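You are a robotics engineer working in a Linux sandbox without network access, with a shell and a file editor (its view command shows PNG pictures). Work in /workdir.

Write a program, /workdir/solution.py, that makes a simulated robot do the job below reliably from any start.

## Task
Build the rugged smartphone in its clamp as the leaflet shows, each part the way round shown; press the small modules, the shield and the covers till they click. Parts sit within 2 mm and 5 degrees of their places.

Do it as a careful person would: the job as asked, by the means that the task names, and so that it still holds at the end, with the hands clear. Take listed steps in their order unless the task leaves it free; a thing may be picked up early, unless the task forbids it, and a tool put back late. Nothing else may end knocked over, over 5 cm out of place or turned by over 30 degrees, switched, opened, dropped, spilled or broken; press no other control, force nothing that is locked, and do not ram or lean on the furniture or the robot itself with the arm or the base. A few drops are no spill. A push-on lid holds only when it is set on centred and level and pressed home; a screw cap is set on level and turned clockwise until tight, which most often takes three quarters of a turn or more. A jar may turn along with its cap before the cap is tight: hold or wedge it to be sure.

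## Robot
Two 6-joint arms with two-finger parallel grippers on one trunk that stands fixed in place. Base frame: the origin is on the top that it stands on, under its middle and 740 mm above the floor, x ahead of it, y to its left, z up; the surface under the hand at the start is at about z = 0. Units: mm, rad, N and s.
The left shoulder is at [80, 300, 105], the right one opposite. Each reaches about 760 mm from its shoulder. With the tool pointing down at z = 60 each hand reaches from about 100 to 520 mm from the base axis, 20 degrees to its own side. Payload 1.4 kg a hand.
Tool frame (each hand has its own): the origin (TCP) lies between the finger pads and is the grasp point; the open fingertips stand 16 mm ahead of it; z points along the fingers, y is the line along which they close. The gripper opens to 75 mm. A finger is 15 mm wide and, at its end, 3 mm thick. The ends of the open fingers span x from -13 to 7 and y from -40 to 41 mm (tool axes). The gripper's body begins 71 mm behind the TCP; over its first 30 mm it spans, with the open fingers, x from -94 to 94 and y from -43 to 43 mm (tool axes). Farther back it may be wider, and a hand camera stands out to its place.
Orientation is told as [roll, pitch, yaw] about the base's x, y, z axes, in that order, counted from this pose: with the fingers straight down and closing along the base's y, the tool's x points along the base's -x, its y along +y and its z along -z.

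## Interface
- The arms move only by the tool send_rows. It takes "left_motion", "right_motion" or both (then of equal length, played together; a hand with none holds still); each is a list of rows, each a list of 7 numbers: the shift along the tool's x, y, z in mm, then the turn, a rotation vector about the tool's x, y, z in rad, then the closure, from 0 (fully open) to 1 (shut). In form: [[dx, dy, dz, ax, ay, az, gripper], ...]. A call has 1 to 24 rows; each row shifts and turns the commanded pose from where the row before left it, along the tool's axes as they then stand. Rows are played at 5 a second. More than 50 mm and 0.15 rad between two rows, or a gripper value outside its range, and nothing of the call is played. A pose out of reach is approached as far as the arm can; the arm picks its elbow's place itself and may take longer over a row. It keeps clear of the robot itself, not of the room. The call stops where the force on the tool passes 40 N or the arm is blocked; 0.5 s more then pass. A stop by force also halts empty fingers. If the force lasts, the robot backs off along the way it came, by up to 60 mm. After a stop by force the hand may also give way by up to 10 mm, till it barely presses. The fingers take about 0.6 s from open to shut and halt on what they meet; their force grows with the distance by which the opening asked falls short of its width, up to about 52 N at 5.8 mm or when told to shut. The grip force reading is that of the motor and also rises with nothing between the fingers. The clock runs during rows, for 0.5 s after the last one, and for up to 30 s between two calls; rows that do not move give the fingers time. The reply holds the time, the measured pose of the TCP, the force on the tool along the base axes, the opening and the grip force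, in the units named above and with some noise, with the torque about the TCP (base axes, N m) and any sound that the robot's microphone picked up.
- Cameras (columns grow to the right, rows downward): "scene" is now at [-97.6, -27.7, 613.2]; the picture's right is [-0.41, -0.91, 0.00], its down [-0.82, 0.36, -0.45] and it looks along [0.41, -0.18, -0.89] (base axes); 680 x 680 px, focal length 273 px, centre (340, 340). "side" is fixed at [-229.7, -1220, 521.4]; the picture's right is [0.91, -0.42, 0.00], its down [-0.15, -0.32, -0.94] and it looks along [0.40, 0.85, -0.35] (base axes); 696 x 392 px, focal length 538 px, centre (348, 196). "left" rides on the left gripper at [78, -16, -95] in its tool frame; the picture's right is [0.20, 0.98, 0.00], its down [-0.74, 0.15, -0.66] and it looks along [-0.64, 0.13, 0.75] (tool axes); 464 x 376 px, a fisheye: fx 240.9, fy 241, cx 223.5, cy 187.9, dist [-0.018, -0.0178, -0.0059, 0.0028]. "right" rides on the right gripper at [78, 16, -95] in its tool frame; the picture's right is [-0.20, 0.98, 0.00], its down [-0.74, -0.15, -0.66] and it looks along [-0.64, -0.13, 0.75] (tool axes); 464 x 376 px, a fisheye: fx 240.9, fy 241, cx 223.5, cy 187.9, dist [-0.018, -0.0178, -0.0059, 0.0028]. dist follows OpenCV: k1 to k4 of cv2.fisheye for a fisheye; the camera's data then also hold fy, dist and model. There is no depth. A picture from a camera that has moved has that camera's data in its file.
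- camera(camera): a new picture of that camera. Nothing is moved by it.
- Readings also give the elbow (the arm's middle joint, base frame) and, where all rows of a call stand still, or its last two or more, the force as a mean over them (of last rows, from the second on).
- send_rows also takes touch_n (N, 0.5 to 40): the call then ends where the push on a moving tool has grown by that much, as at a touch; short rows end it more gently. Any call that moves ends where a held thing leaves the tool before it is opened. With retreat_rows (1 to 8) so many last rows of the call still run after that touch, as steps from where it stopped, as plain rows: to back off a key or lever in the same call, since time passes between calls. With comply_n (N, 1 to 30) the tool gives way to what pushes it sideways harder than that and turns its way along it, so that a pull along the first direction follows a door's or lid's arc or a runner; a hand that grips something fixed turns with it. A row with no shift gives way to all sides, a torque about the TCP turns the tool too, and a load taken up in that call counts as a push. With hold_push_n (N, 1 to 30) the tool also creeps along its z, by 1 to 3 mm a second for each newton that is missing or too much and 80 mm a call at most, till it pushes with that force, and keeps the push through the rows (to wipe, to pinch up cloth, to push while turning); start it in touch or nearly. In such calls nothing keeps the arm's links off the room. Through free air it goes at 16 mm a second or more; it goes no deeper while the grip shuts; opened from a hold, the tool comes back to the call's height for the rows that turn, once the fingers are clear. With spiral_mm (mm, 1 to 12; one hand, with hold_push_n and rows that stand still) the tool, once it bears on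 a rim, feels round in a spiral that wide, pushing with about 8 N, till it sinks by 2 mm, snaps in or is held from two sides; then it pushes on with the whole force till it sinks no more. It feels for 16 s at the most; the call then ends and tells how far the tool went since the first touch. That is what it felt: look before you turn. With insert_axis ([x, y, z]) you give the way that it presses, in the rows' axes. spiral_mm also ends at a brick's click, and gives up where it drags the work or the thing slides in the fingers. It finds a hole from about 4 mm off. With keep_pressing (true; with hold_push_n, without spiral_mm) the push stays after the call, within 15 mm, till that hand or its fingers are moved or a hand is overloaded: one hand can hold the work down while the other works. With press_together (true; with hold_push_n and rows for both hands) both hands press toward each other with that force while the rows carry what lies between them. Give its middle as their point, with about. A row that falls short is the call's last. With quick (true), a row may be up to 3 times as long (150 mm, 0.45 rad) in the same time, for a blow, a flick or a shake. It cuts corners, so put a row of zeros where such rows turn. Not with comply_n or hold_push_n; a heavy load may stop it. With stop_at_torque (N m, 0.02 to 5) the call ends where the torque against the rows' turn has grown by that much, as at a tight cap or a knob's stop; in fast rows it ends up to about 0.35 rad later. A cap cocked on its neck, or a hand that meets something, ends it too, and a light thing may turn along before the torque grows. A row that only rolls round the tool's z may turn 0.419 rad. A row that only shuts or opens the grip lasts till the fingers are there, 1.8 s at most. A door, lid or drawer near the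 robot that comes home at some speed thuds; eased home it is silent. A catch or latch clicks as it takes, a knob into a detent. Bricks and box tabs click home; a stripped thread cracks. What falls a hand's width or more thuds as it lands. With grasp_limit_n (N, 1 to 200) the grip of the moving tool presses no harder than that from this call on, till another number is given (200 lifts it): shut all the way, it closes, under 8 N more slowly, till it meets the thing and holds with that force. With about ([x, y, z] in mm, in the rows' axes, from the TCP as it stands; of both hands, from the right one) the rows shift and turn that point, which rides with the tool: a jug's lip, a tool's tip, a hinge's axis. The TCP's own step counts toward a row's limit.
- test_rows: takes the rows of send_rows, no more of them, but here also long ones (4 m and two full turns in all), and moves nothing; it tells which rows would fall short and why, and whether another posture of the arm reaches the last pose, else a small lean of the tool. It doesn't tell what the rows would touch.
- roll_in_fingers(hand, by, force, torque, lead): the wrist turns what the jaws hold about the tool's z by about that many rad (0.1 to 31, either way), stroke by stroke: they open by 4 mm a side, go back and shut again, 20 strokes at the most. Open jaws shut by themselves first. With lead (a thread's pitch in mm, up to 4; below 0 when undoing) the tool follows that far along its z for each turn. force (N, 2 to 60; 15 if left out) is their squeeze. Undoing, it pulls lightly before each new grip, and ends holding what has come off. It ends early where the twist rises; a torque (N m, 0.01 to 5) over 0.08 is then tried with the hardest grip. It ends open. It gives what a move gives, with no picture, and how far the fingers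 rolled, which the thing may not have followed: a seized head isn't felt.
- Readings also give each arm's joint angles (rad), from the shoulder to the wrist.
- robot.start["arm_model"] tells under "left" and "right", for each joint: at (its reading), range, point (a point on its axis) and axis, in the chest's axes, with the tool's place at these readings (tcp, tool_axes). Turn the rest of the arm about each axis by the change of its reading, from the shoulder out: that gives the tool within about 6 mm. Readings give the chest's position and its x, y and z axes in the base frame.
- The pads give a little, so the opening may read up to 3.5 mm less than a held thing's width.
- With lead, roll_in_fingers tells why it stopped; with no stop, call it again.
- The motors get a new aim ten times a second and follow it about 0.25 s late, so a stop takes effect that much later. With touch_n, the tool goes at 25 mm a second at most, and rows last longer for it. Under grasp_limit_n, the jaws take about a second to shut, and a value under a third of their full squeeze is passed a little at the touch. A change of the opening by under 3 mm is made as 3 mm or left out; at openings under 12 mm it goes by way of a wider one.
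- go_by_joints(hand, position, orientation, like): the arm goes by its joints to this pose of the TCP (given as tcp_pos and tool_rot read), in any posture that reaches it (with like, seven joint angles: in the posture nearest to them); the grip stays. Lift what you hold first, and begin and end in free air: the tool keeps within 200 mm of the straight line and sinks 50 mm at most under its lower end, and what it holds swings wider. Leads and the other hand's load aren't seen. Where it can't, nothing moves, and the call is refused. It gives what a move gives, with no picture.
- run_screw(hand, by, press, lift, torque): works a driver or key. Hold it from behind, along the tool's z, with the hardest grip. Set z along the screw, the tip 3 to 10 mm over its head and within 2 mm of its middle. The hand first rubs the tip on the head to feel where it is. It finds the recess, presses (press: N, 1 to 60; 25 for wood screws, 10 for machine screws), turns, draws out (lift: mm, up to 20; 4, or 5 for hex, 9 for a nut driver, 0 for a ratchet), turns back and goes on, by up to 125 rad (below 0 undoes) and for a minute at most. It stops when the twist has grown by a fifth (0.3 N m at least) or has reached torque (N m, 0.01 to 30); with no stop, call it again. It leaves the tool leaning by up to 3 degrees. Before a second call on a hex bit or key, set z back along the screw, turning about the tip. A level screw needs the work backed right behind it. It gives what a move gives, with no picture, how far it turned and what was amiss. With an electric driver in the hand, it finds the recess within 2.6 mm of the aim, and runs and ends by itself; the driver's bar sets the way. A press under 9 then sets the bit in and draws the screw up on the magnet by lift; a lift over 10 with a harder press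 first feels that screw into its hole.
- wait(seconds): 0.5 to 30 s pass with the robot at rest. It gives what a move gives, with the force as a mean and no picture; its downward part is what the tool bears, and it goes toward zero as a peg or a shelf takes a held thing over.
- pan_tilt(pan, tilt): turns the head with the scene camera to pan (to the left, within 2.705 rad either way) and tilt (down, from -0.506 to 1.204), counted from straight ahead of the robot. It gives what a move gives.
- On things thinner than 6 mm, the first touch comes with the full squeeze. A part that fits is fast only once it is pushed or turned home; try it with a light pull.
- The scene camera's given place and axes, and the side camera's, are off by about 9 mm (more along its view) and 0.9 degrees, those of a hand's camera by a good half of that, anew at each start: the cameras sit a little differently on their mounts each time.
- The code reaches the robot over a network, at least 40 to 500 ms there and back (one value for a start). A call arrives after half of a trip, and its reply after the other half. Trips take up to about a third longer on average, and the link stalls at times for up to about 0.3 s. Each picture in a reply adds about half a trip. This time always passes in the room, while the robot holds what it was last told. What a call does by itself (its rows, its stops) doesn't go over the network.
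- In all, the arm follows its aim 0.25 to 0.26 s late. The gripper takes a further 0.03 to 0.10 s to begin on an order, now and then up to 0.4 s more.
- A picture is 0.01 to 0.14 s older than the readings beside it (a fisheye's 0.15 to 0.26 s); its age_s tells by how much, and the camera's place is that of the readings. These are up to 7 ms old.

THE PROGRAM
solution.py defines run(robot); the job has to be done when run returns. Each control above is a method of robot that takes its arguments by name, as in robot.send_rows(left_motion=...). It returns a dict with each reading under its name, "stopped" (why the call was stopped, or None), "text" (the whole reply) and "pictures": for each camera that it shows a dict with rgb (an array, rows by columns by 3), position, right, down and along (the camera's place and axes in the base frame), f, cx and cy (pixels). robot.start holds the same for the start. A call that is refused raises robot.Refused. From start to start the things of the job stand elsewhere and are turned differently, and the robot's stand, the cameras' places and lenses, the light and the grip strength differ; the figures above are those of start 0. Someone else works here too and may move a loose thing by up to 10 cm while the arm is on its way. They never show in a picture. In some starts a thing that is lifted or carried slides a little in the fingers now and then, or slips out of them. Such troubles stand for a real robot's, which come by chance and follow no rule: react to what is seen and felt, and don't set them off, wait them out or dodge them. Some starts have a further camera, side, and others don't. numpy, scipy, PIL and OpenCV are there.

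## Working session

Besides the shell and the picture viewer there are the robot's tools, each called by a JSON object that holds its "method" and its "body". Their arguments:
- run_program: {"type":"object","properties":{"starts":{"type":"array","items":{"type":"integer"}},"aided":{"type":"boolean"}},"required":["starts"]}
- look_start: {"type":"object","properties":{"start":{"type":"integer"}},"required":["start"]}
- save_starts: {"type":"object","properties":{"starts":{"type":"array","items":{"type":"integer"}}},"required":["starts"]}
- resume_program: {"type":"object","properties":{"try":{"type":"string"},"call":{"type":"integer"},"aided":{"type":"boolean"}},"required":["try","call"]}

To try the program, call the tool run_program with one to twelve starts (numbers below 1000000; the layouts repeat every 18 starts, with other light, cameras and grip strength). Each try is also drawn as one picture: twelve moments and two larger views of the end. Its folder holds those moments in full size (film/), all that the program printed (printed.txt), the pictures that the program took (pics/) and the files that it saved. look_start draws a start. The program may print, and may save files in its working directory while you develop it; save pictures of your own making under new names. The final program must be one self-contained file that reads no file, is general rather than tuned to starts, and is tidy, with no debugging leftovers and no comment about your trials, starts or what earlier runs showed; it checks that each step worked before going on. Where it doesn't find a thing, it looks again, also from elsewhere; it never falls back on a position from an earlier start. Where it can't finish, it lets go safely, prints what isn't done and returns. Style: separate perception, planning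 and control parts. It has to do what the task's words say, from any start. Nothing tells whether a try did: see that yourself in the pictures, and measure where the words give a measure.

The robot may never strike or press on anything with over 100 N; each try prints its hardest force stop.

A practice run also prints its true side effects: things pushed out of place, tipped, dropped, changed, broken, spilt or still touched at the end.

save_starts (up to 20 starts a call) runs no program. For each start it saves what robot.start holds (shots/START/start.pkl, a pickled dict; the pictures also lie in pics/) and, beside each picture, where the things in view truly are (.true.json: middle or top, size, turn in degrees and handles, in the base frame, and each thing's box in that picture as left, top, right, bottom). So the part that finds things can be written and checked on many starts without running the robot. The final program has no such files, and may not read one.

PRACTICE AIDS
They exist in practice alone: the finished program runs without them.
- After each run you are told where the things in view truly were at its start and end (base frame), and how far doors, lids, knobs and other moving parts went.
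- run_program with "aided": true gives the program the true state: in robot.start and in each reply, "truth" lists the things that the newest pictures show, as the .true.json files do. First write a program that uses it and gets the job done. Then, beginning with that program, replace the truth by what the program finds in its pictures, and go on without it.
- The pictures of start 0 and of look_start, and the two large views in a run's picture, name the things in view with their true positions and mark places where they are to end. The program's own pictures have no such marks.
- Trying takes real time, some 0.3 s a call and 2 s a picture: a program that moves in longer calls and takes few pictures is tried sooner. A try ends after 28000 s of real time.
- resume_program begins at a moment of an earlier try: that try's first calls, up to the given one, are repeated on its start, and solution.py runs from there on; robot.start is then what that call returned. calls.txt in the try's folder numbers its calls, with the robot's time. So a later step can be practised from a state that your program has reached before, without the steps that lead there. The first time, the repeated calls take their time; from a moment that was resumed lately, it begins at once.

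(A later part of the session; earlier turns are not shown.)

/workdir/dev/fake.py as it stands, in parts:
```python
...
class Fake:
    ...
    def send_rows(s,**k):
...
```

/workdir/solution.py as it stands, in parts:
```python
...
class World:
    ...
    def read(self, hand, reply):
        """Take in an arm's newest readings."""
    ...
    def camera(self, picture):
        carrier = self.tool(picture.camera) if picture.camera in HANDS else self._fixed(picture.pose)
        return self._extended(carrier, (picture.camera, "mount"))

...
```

```bash
cd /workdir && python - <<'E'
import glob
for run,p in (('051_start2019',279),('051_start2021',244)):
    ns=sorted(int(f.split('/')[-1].split('_')[0]) for f in glob.glob(f'runs/{run}/pics/*.png')); ns=[n for n in ns if n]
    L=open(f'runs/{run}/calls.txt').read().split('\n'); cams=[i for i,l in enumerate(L) if 'camera' in l]
    i=cams[ns.index(p)]; print(run,L[i-5:i+5])
E
cat > dev/exp_rel.py <<'E'
import numpy as np
from scipy.spatial.transform import Rotation as R
def run(robot):
    r=robot.start
    def show(r): print(r['left_tcp_pos'],r['left_contact_force'],'gap',r['left_finger_gap'],'grip',r['left_grip_force'],[(t['centre'],t['tilt'],t.get('foot_top_z')) for t in r.get('truth') or [] if 'board' in t['name']])
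    show(r); g=r['left_finger_gap']+1.1+SPARE; c=1-g/75; print('asked',g)
    d=(R.from_euler('xyz',r['left_tool_rot']).as_matrix()@np.diag([-1,1,-1.])).T@[0,0,1.]
    show(robot.send_rows(left_motion=[[0]*6+[c]]))
    show(robot.send_rows(left_motion=[[*(d*10),0,0,0,c]]*2))
    show(robot.camera(camera='left')|{k:0 for k in ('left_tcp_pos','left_contact_force','left_finger_gap','left_grip_force')})
E
(echo SPARE=8; cat dev/exp_rel.py) > solution.py
```

```text
051_start2019 ['236 421.0 s send_rows', '237 421.2 s camera', '238 441.5 s send_rows', '239 442.6 s send_rows', '240 443.4 s go_by_joints', '241 443.6 s camera', '242 452.6 s send_rows', '243 453.6 s send_rows', '244 453.7 s camera', '245 462.2 s send_rows']
051_start2021 ['205 323.9 s send_rows', '206 323.9 s camera', '207 343.6 s send_rows', '208 344.9 s send_rows', '209 345.8 s go_by_joints', '210 345.8 s camera', '211 353.8 s send_rows', '212 354.8 s send_rows', '213 354.9 s camera', '214 357.7 s send_rows']
```

{"method": "resume_program", "body": {"try": "051_start2019", "call": 241, "aided": true}}

```text
start 2019: the program ran to its end; ended at 446 s after 3 calls; force stops 0; side effects: none; picture: runs/052_start2019/film.png
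truly, at the start (base frame, mm): green main board middle [514.0, 317.0, 4.0], turned 96.0 degrees; silver battery middle [192.0, 316.0, 5.0], turned 25.0 degrees; large black camera middle [171.0, 51.0, 4.0], turned -134.0 degrees; gold camera middle [279.0, 176.0, 4.0], turned 75.0 degrees; small teal camera middle [347.0, 210.0, 4.0], turned -114.0 degrees; white earpiece middle [443.0, -44.0, 4.0], turned -134.0 degrees; loudspeaker middle [487.0, -295.0, 4.0], turned -160.0 degrees; blue charging module middle [465.0, 123.0, 4.0], turned 169.0 degrees; yellow card reader middle [452.0, -7.0, 3.0], turned -104.0 degrees; silver buzzer middle [465.0, -89.0, 3.0], turned 179.0 degrees; red headphone jack middle [293.0, 306.0, 4.0], turned 41.0 degrees; black camera cover middle [311.0, -327.0, 7.0], turned 62.0 degrees; grey speaker cover middle [192.0, -179.0, 7.0], turned -36.0 degrees; orange battery door middle [381.0, -176.0, 7.0], turned -24.0 degrees; copper shield middle [363.0, 266.0, 3.0], turned -39.0 degrees; leaflet middle [615.0, 31.0, 133.0], turned -89.0 degrees
truly, at the end (base frame, mm): green main board middle [375.0, 93.0, 22.0], turned -90.0 degrees; silver battery middle [192.0, 316.0, 5.0], turned 25.0 degrees; large black camera middle [398.0, 118.0, 23.0], turned 91.0 degrees; gold camera middle [378.0, 118.0, 23.0], turned 0.0 degrees; small teal camera middle [362.0, 118.0, 23.0], turned 180.0 degrees; white earpiece middle [347.0, 118.0, 22.0], turned -90.0 degrees; loudspeaker middle [487.0, -295.0, 4.0], turned -160.0 degrees; blue charging module middle [465.0, 123.0, 4.0], turned 169.0 degrees; yellow card reader middle [452.0, -7.0, 3.0], turned -104.0 degrees; silver buzzer middle [465.0, -89.0, 3.0], turned 179.0 degrees;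 red headphone jack middle [293.0, 306.0, 4.0], turned 41.0 degrees; black camera cover middle [311.0, -327.0, 7.0], turned 62.0 degrees; grey speaker cover middle [192.0, -179.0, 7.0], turned -36.0 degrees; orange battery door middle [381.0, -176.0, 7.0], turned -24.0 degrees; copper shield middle [363.0, 266.0, 3.0], turned -39.0 degrees; leaflet middle [615.0, 31.0, 133.0], turned -89.0 degrees
[365.1, 86.5, 37.4] [-0.5, 0.1, 0.2] gap 30.0 grip 32.4 [([375.0, 93.0, 22.0], 0, [18.0, 25.0])]
asked 39.1
[365.1, 86.1, 38.5] [-0.1, -0.5, 0.1] gap 38.9 grip 0.0 [([375.0, 93.0, 22.0], 0, [18.0, 25.0])]
[365.4, 86.5, 52.5] [-0.5, -0.8, -0.5] gap 38.9 grip 0.1 [([375.0, 93.0, 22.0], 0, [18.0, 25.0])]
0 0 gap 0 grip 0 [([375.0, 93.0, 22.0], 0, [18.0, 25.0])]
```

```bash
cd /workdir && sed -i "s/r=robot.start$/r=robot.wait(seconds=0.5)/" dev/exp_rel.py; cp dev/clean_v3.py solution.py
```

```text
(no output)
```

```bash
cd /workdir && cat > solution.py <<'E'
import numpy as np
from scipy.spatial.transform import Rotation as R
def run(robot):
    r=robot.start
    def show(r): print(r['left_tcp_pos'],r['left_contact_force'],'gap',r['left_finger_gap'],'grip',r['left_grip_force'],[(t['centre'],t['tilt'],t.get('foot_top_z')) for t in r.get('truth') or [] if 'board' in t['name']])
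    show(r); print(r['text'][:300])
    d=(R.from_euler('xyz',r['left_tool_rot']).as_matrix()@np.diag([-1,1,-1.])).T@[0,0,1.]
    for g in (33,32.5,32): show(robot.send_rows(left_motion=[[0]*6+[1-g/75]]))
    show(robot.send_rows(left_motion=[[*(d*10),0,0,0,1-g/75]]*2))
E
```

```text
(no output)
```

{"method": "resume_program", "body": {"try": "051_start2019", "call": 242, "aided": true}}

```text
start 2019: the program ran to its end; ended at 456 s after 4 calls; force stops 0; side effects: none; picture: runs/053_start2019/film.png
truly, at the start (base frame, mm): green main board middle [514.0, 317.0, 4.0], turned 96.0 degrees; silver battery middle [192.0, 316.0, 5.0], turned 25.0 degrees; large black camera middle [171.0, 51.0, 4.0], turned -134.0 degrees; gold camera middle [279.0, 176.0, 4.0], turned 75.0 degrees; small teal camera middle [347.0, 210.0, 4.0], turned -114.0 degrees; white earpiece middle [443.0, -44.0, 4.0], turned -134.0 degrees; loudspeaker middle [487.0, -295.0, 4.0], turned -160.0 degrees; blue charging module middle [465.0, 123.0, 4.0], turned 169.0 degrees; yellow card reader middle [452.0, -7.0, 3.0], turned -104.0 degrees; silver buzzer middle [465.0, -89.0, 3.0], turned 179.0 degrees; red headphone jack middle [293.0, 306.0, 4.0], turned 41.0 degrees; black camera cover middle [311.0, -327.0, 7.0], turned 62.0 degrees; grey speaker cover middle [192.0, -179.0, 7.0], turned -36.0 degrees; orange battery door middle [381.0, -176.0, 7.0], turned -24.0 degrees; copper shield middle [363.0, 266.0, 3.0], turned -39.0 degrees; leaflet middle [615.0, 31.0, 133.0], turned -89.0 degrees
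truly, at the end (base frame, mm): green main board middle [375.0, 93.0, 22.0], turned -90.0 degrees; silver battery middle [192.0, 316.0, 5.0], turned 25.0 degrees; large black camera middle [398.0, 118.0, 23.0], turned 91.0 degrees; gold camera middle [378.0, 118.0, 23.0], turned 0.0 degrees; small teal camera middle [362.0, 118.0, 23.0], turned 180.0 degrees; white earpiece middle [347.0, 118.0, 22.0], turned -90.0 degrees; loudspeaker middle [487.0, -295.0, 4.0], turned -160.0 degrees; blue charging module middle [465.0, 123.0, 4.0], turned 169.0 degrees; yellow card reader middle [452.0, -7.0, 3.0], turned -104.0 degrees; silver buzzer middle [465.0, -89.0, 3.0], turned 179.0 degrees; red headphone jack middle [293.0, 306.0, 4.0], turned 41.0 degrees; black camera cover middle [311.0, -327.0, 7.0], turned 62.0 degrees; grey speaker cover middle [192.0, -179.0, 7.0], turned -36.0 degrees; orange battery door middle [381.0, -176.0, 7.0], turned -24.0 degrees; copper shield middle [363.0, 266.0, 3.0], turned -39.0 degrees; leaflet middle [615.0, 31.0, 133.0], turned -89.0 degrees
[365.8, 85.9, 36.8] [1.1, -0.3, 1.8] gap 34.4 grip 0.1 [([375.0, 93.0, 22.0], 0, [18.0, 26.0])]
t: 452.6
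left_tcp_pos: [365.8, 85.9, 36.8]
left_tool_rot: [0.014, 0.008, -1.534]
left_contact_force: [1.1, -0.3, 1.8]
left_mean force: [1.11, -1.05, 1.13]
left_torque: [0.01, 0.0, 0.02]
left_finger_gap: 34.4
left_grip_force: 0.1
left_joint angles: [0.705, 0.534, 0.0, 1.499, 1.105, 1.587, -0.829]
lef
[365.5, 86.0, 36.8] [0.1, -1.1, 0.5] gap 31.4 grip 0.2 [([375.0, 93.0, 22.0], 0, [18.0, 25.0])]
[365.5, 86.1, 36.8] [0.2, -1.1, 0.4] gap 31.4 grip 0.2 [([375.0, 93.0, 22.0], 0, [18.0, 25.0])]
[365.5, 86.1, 36.8] [0.4, -0.2, 0.4] gap 31.4 grip 0.5 [([375.0, 93.0, 22.0], 0, [18.0, 25.0])]
[364.6, 87.3, 53.7] [-2.1, 1.8, -1.0] gap 31.4 grip 0.0 [([375.0, 93.0, 22.0], 0, [18.0, 25.0])]
```

{"method": "resume_program", "body": {"try": "051_start2021", "call": 211, "aided": true}}

```text
start 2021: the program ran to its end; ended at 357 s after 4 calls; force stops 0; side effects: none; picture: runs/054_start2021/film.png
truly, at the start (base frame, mm): green main board middle [282.0, 366.0, 4.0], turned 103.0 degrees; silver battery middle [337.0, 502.0, 5.0], turned -130.0 degrees; large black camera middle [127.0, 163.0, 4.0], turned 102.0 degrees; gold camera middle [167.0, 192.0, 4.0], turned 34.0 degrees; small teal camera middle [429.0, 232.0, 4.0], turned 173.0 degrees; white earpiece middle [218.0, 154.0, 4.0], turned -131.0 degrees; loudspeaker middle [206.0, -215.0, 4.0], turned 161.0 degrees; blue charging module middle [153.0, -214.0, 4.0], turned 69.0 degrees; yellow card reader middle [198.0, -162.0, 3.0], turned 98.0 degrees; silver buzzer middle [251.0, 136.0, 3.0], turned -176.0 degrees; red headphone jack middle [375.0, 261.0, 4.0], turned -44.0 degrees; black camera cover middle [313.0, -147.0, 7.0], turned -74.0 degrees; grey speaker cover middle [64.0, 108.0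, 7.0], turned 0.0 degrees; orange battery door middle [223.0, -48.0, 7.0], turned 165.0 degrees; copper shield middle [388.0, 67.0, 3.0], turned 10.0 degrees; leaflet middle [562.0, 24.0, 133.0], turned -91.0 degrees
truly, at the end (base frame, mm): green main board middle [325.0, 143.0, 22.0], turned -90.0 degrees; silver battery middle [337.0, 502.0, 5.0], turned -130.0 degrees; large black camera middle [348.0, 168.0, 23.0], turned 0.0 degrees; gold camera middle [328.0, 168.0, 23.0], turned 0.0 degrees; small teal camera middle [312.0, 168.0, 23.0], turned 90.0 degrees; white earpiece middle [297.0, 168.0, 22.0], turned -90.0 degrees; loudspeaker middle [206.0, -215.0, 4.0], turned 161.0 degrees; blue charging module middle [153.0, -214.0, 4.0], turned 69.0 degrees; yellow card reader middle [198.0, -162.0, 3.0], turned 98.0 degrees; silver buzzer middle [251.0, 136.0, 3.0], turned -176.0 degrees; red headphone jack middle [375.0, 261.0, 4.0], turned -44.0 degrees; black camera cover middle [313.0, -147.0, 7.0], turned -74.0 degrees; grey speaker cover middle [64.0, 108.0, 7.0], turned 0.0 degrees; orange battery door middle [223.0, -48.0, 7.0], turned 165.0 degrees; copper shield middle [388.0, 67.0, 3.0], turned 10.0 degrees; leaflet middle [562.0, 24.0, 133.0], turned -91.0 degrees
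[316.6, 136.9, 36.1] [0.1, -0.1, 0.2] gap 34.4 grip 0.0 [([325.0, 143.0, 22.0], 1, [18.0, 26.0])]
t: 353.8
left_tcp_pos: [316.6, 136.9, 36.1]
left_tool_rot: [0.001, 0.011, -1.568]
left_contact_force: [0.1, -0.1, 0.2]
left_mean force: [-0.3, -0.27, 0.37]
left_torque: [0.03, 0.02, -0.02]
left_finger_gap: 34.4
left_grip_force: 0.0
left_joint angles: [0.682, 0.281, 0.0, 1.866, 1.002, 1.58, -0.883]
l
[316.1, 136.8, 36.0] [-0.2, -0.9, 0.6] gap 31.4 grip 0.1 [([325.0, 143.0, 22.0], 0, [18.0, 25.0])]
[316.1, 136.8, 36.0] [0.3, -1.0, -1.0] gap 31.4 grip 0.1 [([325.0, 143.0, 22.0], 0, [18.0, 25.0])]
[316.1, 136.8, 36.0] [-0.2, 0.0, 0.8] gap 31.4 grip 0.1 [([325.0, 143.0, 22.0], 0, [18.0, 25.0])]
[316.1, 137.5, 52.0] [-0.2, -0.5, -1.2] gap 31.4 grip 0.0 [([325.0, 143.0, 22.0], 0, [18.0, 25.0])]
```

```bash
cd /workdir && cp dev/clean_v3.py solution.py
```

```text
(no output)
```

```bash
cd /workdir && ls src dev && cat src/i_job.py
```

```text
dev:
G.pkl
all.sh
b_shapes_v2.py
b_shapes_v3.py
ba.py
bias.py
cam0.py
cand.pkl
clean_v1.py
clean_v2.py
clean_v3.py
creep.py
e1.py
e10.py
e2.py
e3.py
e4.py
e5.py
e6.py
e7.py
e8.py
e9.py
ed.py
ev.py
exp_cover.py
exp_door.py
exp_last.py
exp_press.py
exp_rel.py
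exp_shield.py
fake.py
fe.py
final.py
fing2.pkl
fing3.pkl
gather.py
hooks.py
inject.py
inject_pop.py
inside.py
jx.pkl
jx.py
jx2.py
jx3.py
kin.py
lg.sh
lib.py
mk.sh
mont.py
mounts.pkl
pat.pkl
ph2.pkl
ph3.pkl
pops.py
rb.py
refine.py
rf.py
rp.py
seq.sh
sfit.py
shapes.py
sheet.py
shl.py
sm.sh
sn.py
snap.py
snapf.py
sol_020.py
src_cat.py
src_v1
src_v10
src_v2
src_v3
src_v4
src_v5
src_v6
src_v7
src_v8
src_v9
st.py
t.py
t10.py
t11.py
t12.py
t13.py
t14.py
t15.py
t16.py
t17.py
t18.py
t19.py
t2.py
t20.py
t21.py
t22.py
t23.py
t24.py
t25.py
t26.py
t27.py
t28.py
t29.py
t3.py
t4.py
t5.py
t6.py
t7.py
t8.py
t9.py
th.py
truth0.py
txt.py
v
vb.py
views
vw.py
wedge_test.py
wo.py
x1.py
xlib.py

src:
a_geometry.py
b_shapes.py
c_vision.py
d_world.py
e_find.py
f_sight.py
g_plan.py
h_hand.py
i_job.py
# ======================================================================================
# Control: the job
# ======================================================================================

PRESS_FORCE = 31.0
CLEAR_HEIGHT = 38.0
TOUCH_RANGE = 4.5


class Setback(Exception):
    """A step didn't work; the job goes on from how things stand."""


class Unfinished(Exception):
    """The job can't go on."""


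class Job:
    """One hand works at a time, while the other is parked."""

    def __init__(self, robot):
        self.robot, self.world, self.working = robot, World(robot.start), None
        self.sight, self.planner = Sight(robot, self.world), Planner(self.world)
        self.hands = {name: Hand(robot, self.world, name) for name in HANDS}
        self.clicked, self.snaps, self.doubts, self.hold, self.taken_from = set(), 0, [], None, None

    # ---- Getting about

    def take_up(self, hand, gap):
        """Get a hand ready to work: park the other one, and set the fingers where they touch nothing."""
        if self.working not in (None, hand):
            self.park(self.working)
        self.working, gap = hand, min(gap, FULL_GAP)
        if abs(gap - hand.gap()) > 3:
            if tip_of(hand.tool())[2] < CLEAR_HEIGHT:
                self.rise(hand, CLEAR_HEIGHT + 6 - tip_of(hand.tool())[2])
            hand.set_gap(gap)

    def route(self, hand, tool):
        room = Room(self.world, hand.name)
        return room.route(hand.tool(), room.eased(tool, 0.02), hand.gap())

    def travel(self, hand, tool):
        for _ in range(3):
            route = self.route(hand, tool)
            arrived = hand.follow(route + route[-1:])
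            self.check_grip(hand)
            if arrived:
                return
            hand.shift(12 * self.outward(hand, hand.tool()) + 10 * UP)
        raise Setback("the way is blocked")

    def outward(self, hand, tool):
        return unit((tip_of(tool) - self.world.chains[hand.name].points[0]) * (1, 1, 0))

    def park(self, hand):
        self.travel(hand, parked(hand.name))
        self.working = None

    def rise(self, hand, height):
        room = Room(self.world, hand.name)
        hand.follow([room.eased(shifted(hand.tool(), UP * height), 0.02)], step=20.0)

    # ---- Looking

    def find_clamp(self):
        """Find the phone with the head's camera, turning the head if need be."""
        for pan, tilt in ((None, None), (0.0, 1.05), (0.5, 1.05), (-0.5, 1.05), (0.0, 0.8)):
            if pan is not None:
                self.robot.pan_tilt(pan=pan, tilt=tilt)
            picture = self.sight.take("scene")
            likeness, place = find_phone(picture, picture.pose)
            NOTE("phone", likeness, place[:2, 3])
            if likeness > 0.45:
                self.world.set("phone", place, on_table(15, 0.04))
                self.world.leaflet = find_leaflet([(picture, picture.pose)], place)
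                return picture
        raise Unfinished("the phone in its clamp was not found")

    def get_bearings(self):
        """Find the phone and the leaflet, and learn the errors of the arms and cameras from views of the phone."""
        world, sight = self.world, self.sight
        lenses = {name: Picture(self.robot.start["pictures"][name], name) for name in HANDS}
        for name, hand in self.hands.items():
            sight.measure(lenses[name], name, 0.4)
            hand.relax()
            self.park(hand)
        overview, views = self.find_clamp(), []
        for name, hand in self.hands.items():
            self.take_up(hand, hand.gap())
            for tool in self.planner.views_of("phone", name):
                self.travel(hand, tool)
                if "phone" in sight.look(name):
                    views.append((sight.picture, inverse(world.expect(sight.picture, "phone")[0])))
        if len(views) < 2:
            raise Unfinished("the phone could not be made out from near by")
        sight.measure(overview, "phone", 0.3)
        views.append((overview, inverse(world.expect(overview, "phone")[0])))
        phone = world.where("phone")
        world.leaflet = find_leaflet([(picture, phone @ camera) for picture, camera in views], phone)
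        sight.scenery = scenery(world.leaflet, world.chains)
        self.planner.prepare_views(lenses, sight.scenery)

    def search(self, names, centre, spread, limit):
        """Look over the table, first around a point, till the parts are found; tells whether they are."""
        views = self.planner.search_views(centre, spread, self.working and self.working.name)
        for name, tool in itertools.islice(views, limit):
            try:
                self.take_up(self.hands[name], 0)
                self.travel(self.hands[name], tool)
            except Setback:
                continue
            self.sight.look(name)
            if set(names) <= set(self.world.things()):
                return True
        return False

    def look_around(self, part):
        """Look from several sides where a part was last, which may lie on other things; tells whether it is found."""
        world, hand, sightings = self.world, self.working, 0
        room = Room(world, hand.name)
        for tool in map(room.eased, self.planner.views_of(part.name, hand.name)):
            if room.around_arm(tool) > 0:
                self.take_up(hand, 0)
                self.travel(hand, tool)
                sightings += part.name in self.sight.look(hand.name, part.name)
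                if sightings and not world.holder[part.name]:
                    return True
        place = world.where(part.name)
        NOTE("misfit", part.name, "looked around", sightings, to_twist(place))
        if sightings < 2:
            world.hand_over(part.name, None)
            world.lost.add(part.name)
        elif place[2, 3] < 2 and place[2, 2] > np.cos(0.08):
            self.sight.lay(part.name)
        return sightings >= 2

    def find_again(self, part):
        world, known = self.world, part.name in self.world.values
        centre = world.where(part.name if known else "phone")[:3, 3]
        if known:
            world.set(part.name, flat_pose(*centre[:2]), on_table(50, 1))
            world.lost.add(part.name)
        if not (known and self.working and self.look_around(part) or self.search([part.name], centre, 70 if known else 400, 30)):
            raise Unfinished(f"the {part.name} was not found")

    # ---- Handling a part

    def held_by(self, hand):
        return next((PARTS[name] for name in self.world.things() if self.world.holder[name] == hand.name), None)

    def check_grip(self, hand):
        part = self.held_by(hand)
        if part and hand.gap() < self.hold.width - 4.5:
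            self.world.hand_over(part.name, None)
            self.world.lost.add(part.name)
            self.rise(hand, 15)
            raise Setback(f"the {part.name} slipped out of the fingers")

    def watch(self, hand, part, shift=0.0, turn=0.0):
        """Measure what is around a part in the hand, and the part itself if it may have slid and swung by so much."""
        self.check_grip(hand)
        self.world.loosen(part.name, self.world.play(part.name, shift, turn))
        return part.name in self.sight.look(hand.name, part.name, anew=shift > 0)

    def keep_in_sight(self, hand, part, anew=False):
        if part.name not in self.sight.look(hand.name, part.name, anew):
            self.world.lost.add(part.name)
            raise Setback(f"the {part.name} is not where it was")

    def opening_for(self, move):
        """How wide the fingers come to a part; around a small one, wide enough to feel the table beside it."""
        beside = move.part.module and not self.world.holder[move.part.name]
        return min(max(move.hold.width + 12, beside * (move.part.span(move.hold) + 9)), FULL_GAP)

    def next_move(self, part):
        """The planner's next move; close to the robot's own body, the robot is asked whether it can make it."""
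        while True:
            move = self.planner.next_move(part)
            if not move:
                raise Unfinished(f"no way was found to handle the {part.name}")
            hand, tool = self.hands[move.hold.hand], levelled(self.world.where(move.part.name)) @ move.hold.tool
            self.take_up(hand, self.opening_for(move))
            if min(np.hypot(*(tip_of(tool) - base)[:2]) for base in (0, self.world.chains[hand.name].points[0])) > 235:
                return move
            room, inward = Room(self.world, hand.name), shifted(tool, -5 * self.outward(hand, tool))
            route = self.route(hand, shifted(tool, 35 * UP))
            route = route[::-len(route) // 12][::-1] + [room.eased(shifted(inward, lift * UP), 0.02) for lift in (35, -8)]
            if not hand.meets_robot(route):
                return move
            NOTE("barred", move.hold.side, move.hold.tilt)
            self.world.barred.append((hand.name, tool))

    def approach(self, move):
        """Bring the open fingers over a part; tells whether it still lies as the move needs it."""
        world, name, hold, hand = self.world, move.part.name, move.hold, self.hands[move.hold.hand]
        before = world.where(name)
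        self.travel(hand, shifted(levelled(before) @ hold.tool, 35 * UP))
        self.keep_in_sight(hand, move.part, anew=True)
        shift, turn = apart(before, world.where(name))
        room, tool = Room(world, hand.name, name), levelled(world.where(name)) @ hold.tool
        least = hold.width + (2 if world.holder[name] else PICK_PLAY)
        if turn > 0.2 or shift > 12 or (shift > 1.5 and room.cost(tool, least) == np.inf):
            return False
        gaps = np.arange(self.opening_for(move), least, -3)
        gap = next((gap for gap in gaps if room.around_fingers(tool, gap) > 1), least)
        if gap < hand.gap() - 2:
            hand.set_gap(gap)
        return True

    def feel_table(self, hand):
        """Learn how high the open fingertips truly are by touching the table with them; gives how wrong the belief was."""
        start = hand.command
        hand.shift(-UP * (tip_of(hand.tool())[2] + 7), step=4.0)
        if hand.push() < 1.5:
            hand.shift(-4 * UP)
        corners = TIP + prism(rectangle(2 * TIP_HALF_WIDTH, hand.gap()), 0, 0)
        heights, sunk = moved(hand.tool(), corners)[:, 2], -0.1 * max(hand.push(), 0)
        NOTE("touch", heights.min() - sunk)
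        if abs(heights.min() - sunk) < TOUCH_RANGE:
            self.world.touch(hand.name, corners[heights < heights.min() + 0.3].mean(0), sunk, 0.35)
        hand.play([start])
        return heights.min() - sunk

    def grip(self, hand, part, hold):
        """Shut the fingers on a part; tells whether they hold it as meant."""
        world = self.world
        hand.set_gap(0, grasp_limit_n=part.squeeze)
        if abs(hand.gap() - hold.width + PAD_GIVE) > 2.2:
            return False
        world.hand_over(part.name, hand.name)
        world.values[part.name] = hold.centred(world.values[part.name])
        world.forget(part.name, (world.play(part.name, 1, 1) == 0) * np.repeat((0.3, 0.012), 3))
        world.loosen(part.name, world.play(part.name, 1, 0) * (0.6, 0.6, 0, 0, 0, 0))
        self.watch(hand, part, 0.15, 0.01)
        tip = tip_of(inverse(world.values[part.name])) - tip_of(hold.tool)
        NOTE("grip", part.name, tip, hand.gap() - hold.width)
        return np.hypot(*tip[:2]) < 2.5 and -1.1 < tip[2] < min(part.size[2] - hold.height - 1.8, 2.0)

    def over(self, part, lift):
        """The tool's pose for the present hold on a part where it lies, raised by so much."""
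        return shifted(levelled(self.world.where(part.name)) @ self.hold.tool, UP * lift)

    def lower(self, hand, part):
        """Lower the open fingers around a part; tells whether they got there without landing on something."""
        on_phone = self.world.holder[part.name]
        hover = part.size[2] - self.hold.height + (7 if on_phone else 4)
        hand.follow([self.over(part, hover)], step=20.0)
        self.keep_in_sight(hand, part)
        hand.settle(self.over(part, hover), 1.0, 2.0)
        hand.settle(self.over(part, 0), 1.2, 1.5, tries=4)
        if hand.touches():
            hand.relax()
            if (tip_of(hand.tool()) - tip_of(self.over(part, 0)))[2] > 2.2:
                return False
        self.keep_in_sight(hand, part)
        if on_phone or hand.gap() < part.span(self.hold) + 5:
            return True
        error = self.feel_table(hand)
        if abs(error) > 1.5:
            self.keep_in_sight(hand, part)
        return abs(error) < TOUCH_RANGE

    def pick(self, move):
        world, part, hand = self.world, move.part, self.hands[move.hold.hand]
        surface, opening, self.hold = world.holder[part.name], hand.gap(), move.hold
        if not surface:
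            self.taken_from = levelled(world.where(part.name))
        for _ in range(3 if self.lower(hand, part) else 0):
            hand.settle(self.over(part, 0), min(1.0, (opening - move.hold.width) / 3), 0.5)
            if self.grip(hand, part, move.hold):
                self.rise(hand, 20)
                self.watch(hand, part, 0.2, 0.015)
                return
            if hand.gap() < 2:  # The fingers have shut above the part: they are higher than was thought.
                world.touch(hand.name, TIP, world.where(part.name)[2, 3] + part.size[2], 0.7)
                break
            world.hand_over(part.name, surface)
            hand.set_gap(opening)
            world.loosen(part.name, on_table(0.7, 0.03))
            self.keep_in_sight(hand, part)
        self.rise(hand, 25)
        world.loosen(part.name, on_table(3, 0.2))
        raise Setback(f"no good grip on the {part.name}")

    def release(self, hand, part, surface):
        """Open as far as there is room, and lift the fingers off."""
        world = self.world
        world.hand_over(part.name, surface)
        width = hand.gap() + PAD_GIVE
        room = Room(world, hand.name, part.name).around_fingers(hand.tool(), width)
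        hand.set_gap(width + np.clip(room, 3, 8))
        self.rise(hand, 20)
        world.loosen(part.name, [0.7, 0.7, 0.7, 0.03, 0.03, 0.03])

    def lay_down(self, hand, part, spot):
        world = self.world

        def at(lift):
            return shifted(spot, UP * lift) @ inverse(world.values[part.name])

        self.travel(hand, at(25))
        self.watch(hand, part)
        hand.settle(at(6), 2.0, 2.0)
        hand.nudge(at(0))
        hand.touch_down()
        self.check_grip(hand)
        world.touch(part.name, np.zeros(3), -0.1 * max(hand.push(), 0), 0.7)
        hand.relax()
        self.release(hand, part, None)
        self.sight.lay(part.name)
        self.sight.look(hand.name, part.name)

    def in_phone(self, part):
        return inverse(self.world.where("phone")) @ self.world.where(part.name)

    def aim(self, move):
        """Where a part is to go, in the base frame; a door goes by how the covers beside it sit."""
        errors = [to_twist(part.error(self.in_phone(part))) for part in map(PARTS.get, move.part.between)]
        shift, _, _, _, _, turn = np.mean(errors or [STILL], axis=0)
        return self.world.where("phone") @ shifted(move.place, (shift, 0, 0)) @ flat_pose(0, 0, turn)

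    def lies_in_place(self, part):
        """Whether a part lies in its place as the pictures tell; one that has not clicked yet stands a little higher."""
        aside, above, lean = part.misfit(self.in_phone(part))
        NOTE("misfit", part.name, aside, above, lean / DEG)
        return aside < part.leeway[0] and above > -1.7 and above + 0.5 * lean * part.radius < part.leeway[1]

    def listen(self, part):
        """Tells whether a part has clicked home: what snaps while it is worked on is taken to be that part."""
        if self.world.heard["snap"] > self.snaps:
            self.clicked.add(part.name)
        self.snaps = self.world.heard["snap"]
        return part.name in self.clicked

    def popped(self):
        """How many of the parts that count as clicked have been heard to come loose again."""
        return len(self.clicked) - self.snaps + self.world.heard["pop"]

    def pulled_out(self, hand, part):
        """Tells whether the hand, in easing off, has drawn the part that it holds out of its place again after the click."""
        if self.listen(part) and self.popped():
            self.watch(hand, part, 0.3, 0.04)
            if not self.lies_in_place(part):
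                self.clicked.discard(part.name)
                return True
        return False

    def insert(self, move):
        """Set the part in the hand into its place and press it there; tells whether it went in."""
        world, part, hand = self.world, move.part, self.hands[move.hold.hand]

        def at(lift):
            return shifted(self.aim(move), UP * lift) @ inverse(world.values[part.name])

        self.travel(hand, at(part.depth + 18))
        self.watch(hand, part)
        for attempt in range(part.tries):
            room = Room(world, hand.name, part.name)
            NOTE("room", room.around_fingers(at(0), move.hold.width), room.around_arm(at(0), 0.01))
            if room.around_fingers(at(0), move.hold.width) < -1.5 or room.around_arm(at(0), 0.01) < -5:
                return False
            hand.settle(at(part.depth + 9), 1.0, 2.0)
            self.watch(hand, part)
            hand.settle(at(part.depth + 3), 0.8, 1.2)
            self.watch(hand, part)
            hand.settle(at(part.depth + 2.5), 0.55, 1.0, max(part.radius, 20))
            self.check_grip(hand)
            NOTE("pre", to_twist(part.error(self.in_phone(part))) * (1, 1, 1, 57, 57, 57))
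            if part.base or part.cover:  # Feeling round would drag a part beneath along, and turn a cover askew.
                hand.touch_down()
                hand.ease_off()
            else:
                hand.feel_in()
            if not self.pulled_out(hand, part) and self.listen(part):
                return True
            self.watch(hand, part, 0.3, 0.04)
            NOTE("post", to_twist(part.error(self.in_phone(part))) * (1, 1, 1, 57, 57, 57), part.jut(self.in_phone(part)))
            askew = part.cover and part.jut(self.in_phone(part)) > 0.25 + 0.1 * attempt
            if self.lies_in_place(part) and not askew:
                if not part.clicks:
                    return True
                hand.bear_down(PRESS_FORCE)
                self.planner.setbacks[part.name, "held press"] += 1
                if not self.pulled_out(hand, part) and (self.listen(part) or self.planner.setbacks[part.name, "held press"] % 2 == 0):
                    return True
            self.rise(hand, part.depth + 8)
            self.watch(hand, part, 0.3, 0.02)
        return False

    def deliver(self, move):
        """Take the part in the hand where the move says, or else back to the table."""
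        part, hand = move.part, self.hands[move.hold.hand]
        if move.spot is not None:
            self.planner.setbacks[part.name, "detour"] += 1
            self.lay_down(hand, part, move.spot)
        elif self.insert(move):
            self.release(hand, part, "phone")
            if self.listen(part) and not self.popped():
                self.world.set(part.name, move.place, [0.4, 0.4, 0.3, 0.01, 0.01, 0.02], "phone")
            self.sight.look(hand.name, part.name)
            NOTE("final", to_twist(part.error(self.in_phone(part))) * (1, 1, 1, 57, 57, 57))
        else:
            raise Setback(f"the {part.name} did not go in")

    def press(self, part):
        """Press on a part that lies in its place with the shut fingertips."""
        world, hold = self.world, self.planner.pressing(part, self.working and self.working.name)
        if not hold:
            raise Unfinished(f"there is no room to press the {part.name}")
        NOTE("press", hold.side, hold.tilt)
        hand = self.hands[hold.hand]
        self.planner.setbacks[part.name, "press", hold.side] += 1
        self.planner.setbacks[part.name, "press"] += 1
        self.take_up(hand, 0)
        self.hold = hold
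        if np.any(np.greater(apart(hand.tool(), self.over(part, 15)), (25, 0.3))):
            self.travel(hand, self.over(part, 15))
        hand.settle(self.over(part, 8), 1.5, 2.0)
        self.sight.look(hand.name, part.name)
        hand.settle(self.over(part, 2.5), 0.8, 1.5)
        hand.bear_down(PRESS_FORCE)
        self.listen(part)
        self.rise(hand, 18)
        world.loosen(part.name, [0.5, 0.5, 0.7, 0.03, 0.03, 0.02])
        self.sight.look(hand.name, part.name)

    def unload(self):
        """Lay a part that a hand still holds on a free spot of the table."""
        part = self.working and self.held_by(self.working)
        if part:
            spot = self.planner.spot_for(part, self.hold)
            self.lay_down(self.working, part, self.taken_from if spot is None else spot)

    # ---- The steps of the leaflet

    def advance(self, part):
        """Do the next thing that a part needs; tells whether it needs nothing more."""
        world, setbacks = self.world, self.planner.setbacks
        self.unload()
        if part.name not in world.things():
            self.find_again(part)
        if world.holder[part.name] == "phone":
            in_place = self.lies_in_place(part)
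            if part.name in self.clicked or in_place and not part.clicks:
                return True
            if in_place and setbacks[part.name, "press"] < 2:
                self.press(part)
                return False
            setbacks[part.name, "press"] = 0
        move = self.next_move(part)
        NOTE("MOVE", move.part.name, move.hold.side, move.hold.tilt, "spot" if move.place is None else "place")
        try:
            if self.approach(move):
                self.pick(move)
                self.deliver(move)
        except Setback:
            setbacks[move.part.name, move.hold.side] += 1
            raise
        return False

    def seat(self, part):
        """Work on a part till it is in its place; and on the part beneath it, should that get pushed out of its own."""
        NOTE("PART", part.name)
        self.world.seated.discard(part.name)
        for _ in range(20):
            if part.base and part.name not in self.clicked and not self.lies_in_place(PARTS[part.base]):
                self.seat(PARTS[part.base])
            try:
                if self.advance(part):
                    self.world.seated.add(part.name)
                    return
            except Setback as setback:
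                print(f"Setback: {setback}.")
                NOTE("SETBACK", setback)
        raise Unfinished(f"the {part.name} would not go into its place")

    def secure(self, last):
        """Press home again what has popped out, which may be any of the parts around the last one."""
        suspects = sorted(map(PARTS.get, self.clicked), key=lambda part: apart(part.places[0], last.places[0])[0] - part.radius)
        for part in (suspects[:1] + suspects) * 2:
            if self.popped() > 0 and self.planner.pressing(part, None):
                NOTE("secure", part.name)
                self.press(part)
                if self.popped() > 0 and not self.lies_in_place(part):
                    self.clicked.discard(part.name)
                    self.seat(part)
        if self.popped() > 0:
            self.doubts.append(f"a part near the {last.name} came loose and was not heard to click again")
            self.world.heard["pop"] -= self.popped()

    def build(self):
        self.get_bearings()
        self.search(PARTS, self.world.where("phone")[:3, 3], 300, 24)
        for part in PARTS.values():
            self.seat(part)
            self.secure(part)

    def finish(self):
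        """Lay down what is still held, and take the hands away."""
        for step in (self.unload, lambda: self.working and self.park(self.working)):
            try:
                step()
            except (Setback, self.robot.Refused) as reason:
                print(f"Could not tidy up: {reason}.")


def run(robot):
    job = Job(robot)
    try:
        job.build()
    except Exception as reason:  # Whatever ends the work, the hands are still to let go and leave.
        print(f"Stopped: {reason}.")
    job.finish()
    undone = [name for name in PARTS if name not in job.world.seated] + job.doubts
    print(f"Not done: {'; '.join(undone)}." if undone else "The phone is built.")
```

```bash
cd /workdir && cat src/h_hand.py
```

```text
# ======================================================================================
# Control: one hand
# ======================================================================================

FULL_GAP = 75.0
PAD_GIVE = 1.1
STIFFNESS = 0.8
STILL = np.zeros(6)


class Hand:
    """Moves a hand to true poses. command is the pose that the motors were last told."""

    def __init__(self, robot, world, name):
        self.robot, self.world, self.name = robot, world, name
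        self.command, self.closure, self.reply = world.postures[name].tool, 0.0, robot.start

    def tool(self):
        return self.world.where(self.name)

    def gap(self):
        return self.world.gaps[self.name]

    def push(self):
        """The force with which the tool bears down."""
        return self.reply[self.name + "_contact_force"][2]

    def touches(self):
        return self.push() > 6

    def _take(self, reply):
        self.reply = reply
        self.world.read(self.name, reply)
        self.world.heard.update(re.findall("snap|pop", str(reply.get("heard"))))

    def _motion(self, rows):
        return {self.name + "_motion": [[*map(float, row), self.closure] for row in rows]}

    def _commands(self, poses):
        """The commands that bring the tool to true poses, as far as the model of the arm's errors tells."""
        angles = [self.world.angles_for(self.name, tool) for tool in poses]
        return [self.world.chains[self.name].forward(each)[0] for each in angles if each is not None]

    def send(self, rows, **options):
        """Play twists from the commanded pose on; tells whether all of them were played."""
        for first in range(0, len(rows), 24):
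            batch = rows[first:first + 24]
            self._take(self.robot.send_rows(**self._motion(batch), **options))
            CALL(self, batch, options)
            if self.reply["stopped"] or "out of reach" in self.reply["text"]:
                self.relax()
                return False
            for row in batch:
                self.command = self.command @ from_twist(row)
        return True

    def relax(self):
        """Command the pose that the tool has, so that it pushes on nothing."""
        position, orientation, angles = (self.reply[f"{self.name}_{key}"] for key in ("tcp_pos", "tool_rot", "joint angles"))
        self.command = read_pose(self.reply, self.name)
        with contextlib.suppress(self.robot.Refused):
            self._take(self.robot.go_by_joints(hand=self.name, position=position, orientation=orientation, like=angles))

    def meets_robot(self, poses):
        """Whether the arm would meet the robot's own body on a way through true poses."""
        commands = [self.command] + self._commands(poses)
        rows = [to_twist(inverse(a) @ b) for a, b in zip(commands, commands[1:])]
        return "meet the robot" in self.robot.test_rows(**self._motion(rows))["text"]

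    def play(self, commands, step=45.0, **options):
        rows, before = [], self.command
        for command in commands:
            twist = to_twist(inverse(before) @ command)
            count = int(max(np.linalg.norm(twist[:3]) / step, np.linalg.norm(twist[3:]) / 0.145)) + 1
            between = [before @ from_twist(twist * i / count) for i in range(count + 1)]
            rows += [to_twist(inverse(a) @ b) for a, b in zip(between, between[1:])]
            before = command
        return self.send(rows, **options)

    def shift(self, vector, **options):
        return self.play([shifted(self.command, vector)], **options)

    def follow(self, poses, **options):
        return self.play(self._commands(poses), **options)

    def nudge(self, target, gain=1.0):
        """Move the command by what the tool lacks of a true pose."""
        return self.play([self.command @ from_twist(gain * to_twist(inverse(self.tool()) @ target))], 20.0)

    def settle(self, target, sideways, upward, radius=25.0, tries=12):
        """Nudge the hand, whose joints stick and jump, till what lies within a radius of its tips is near enough."""
        for attempt in range(tries):
            tool = self.tool()
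            shift, turn = tip_of(tool) - tip_of(target), radius * rotation_vector(tool[:3, :3] @ target[:3, :3].T)
            if max(np.hypot(*shift[:2]), 1.6 * abs(turn[2])) <= sideways and max(abs(shift[2]), np.hypot(*turn[:2])) <= upward:
                return True
            if self.touches() or not self.nudge(target, max(0.8 ** attempt, 0.6)):
                break
        return False

    def touch_down(self):
        """Go down till the tool doesn't follow any more."""
        self.shift(-4 * UP)
        for _ in range(4):
            height = tip_of(self.tool())[2]
            if self.touches() or not self.shift(-6 * UP) or height - tip_of(self.tool())[2] < 3:
                break

    def ease_off(self):
        """Take a push off, and slowly: a hand that springs back pulls out what it holds."""
        for _ in range(4):
            if self.touches():
                self.shift(UP * (self.push() - 3) / STIFFNESS, step=5.0)
        self.relax()

    def feel_in(self):
        """Let the robot feel a part into its place."""
        if self.send([STILL] * 2, hold_push_n=12, spiral_mm=2.5, insert_axis=list(map(float, self.command[:3, :3].T @ -UP))):
            self.ease_off()
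        self.world.doubt(self.name)

    def bear_down(self, force):
        """Push harder and harder, till something snaps, the force is reached or the fingertips skid."""
        snaps, start = self.world.heard["snap"], tip_of(self.tool())
        NOTE("bear")
        for _ in range(10):
            lack, skid = force - self.push(), np.hypot(*(tip_of(self.tool()) - start)[:2])
            if lack <= 0 or skid > 5 or self.world.heard["snap"] > snaps:
                break
            if not self.shift(-UP * np.clip(lack / STIFFNESS, 4, 14), step=8.0):
                break
        self.ease_off()
        self.world.doubt(self.name)

    def set_gap(self, gap, **options):
        self.closure = float(np.clip(1 - gap / FULL_GAP, 0, 1))
        return self.send([STILL], **options)
```

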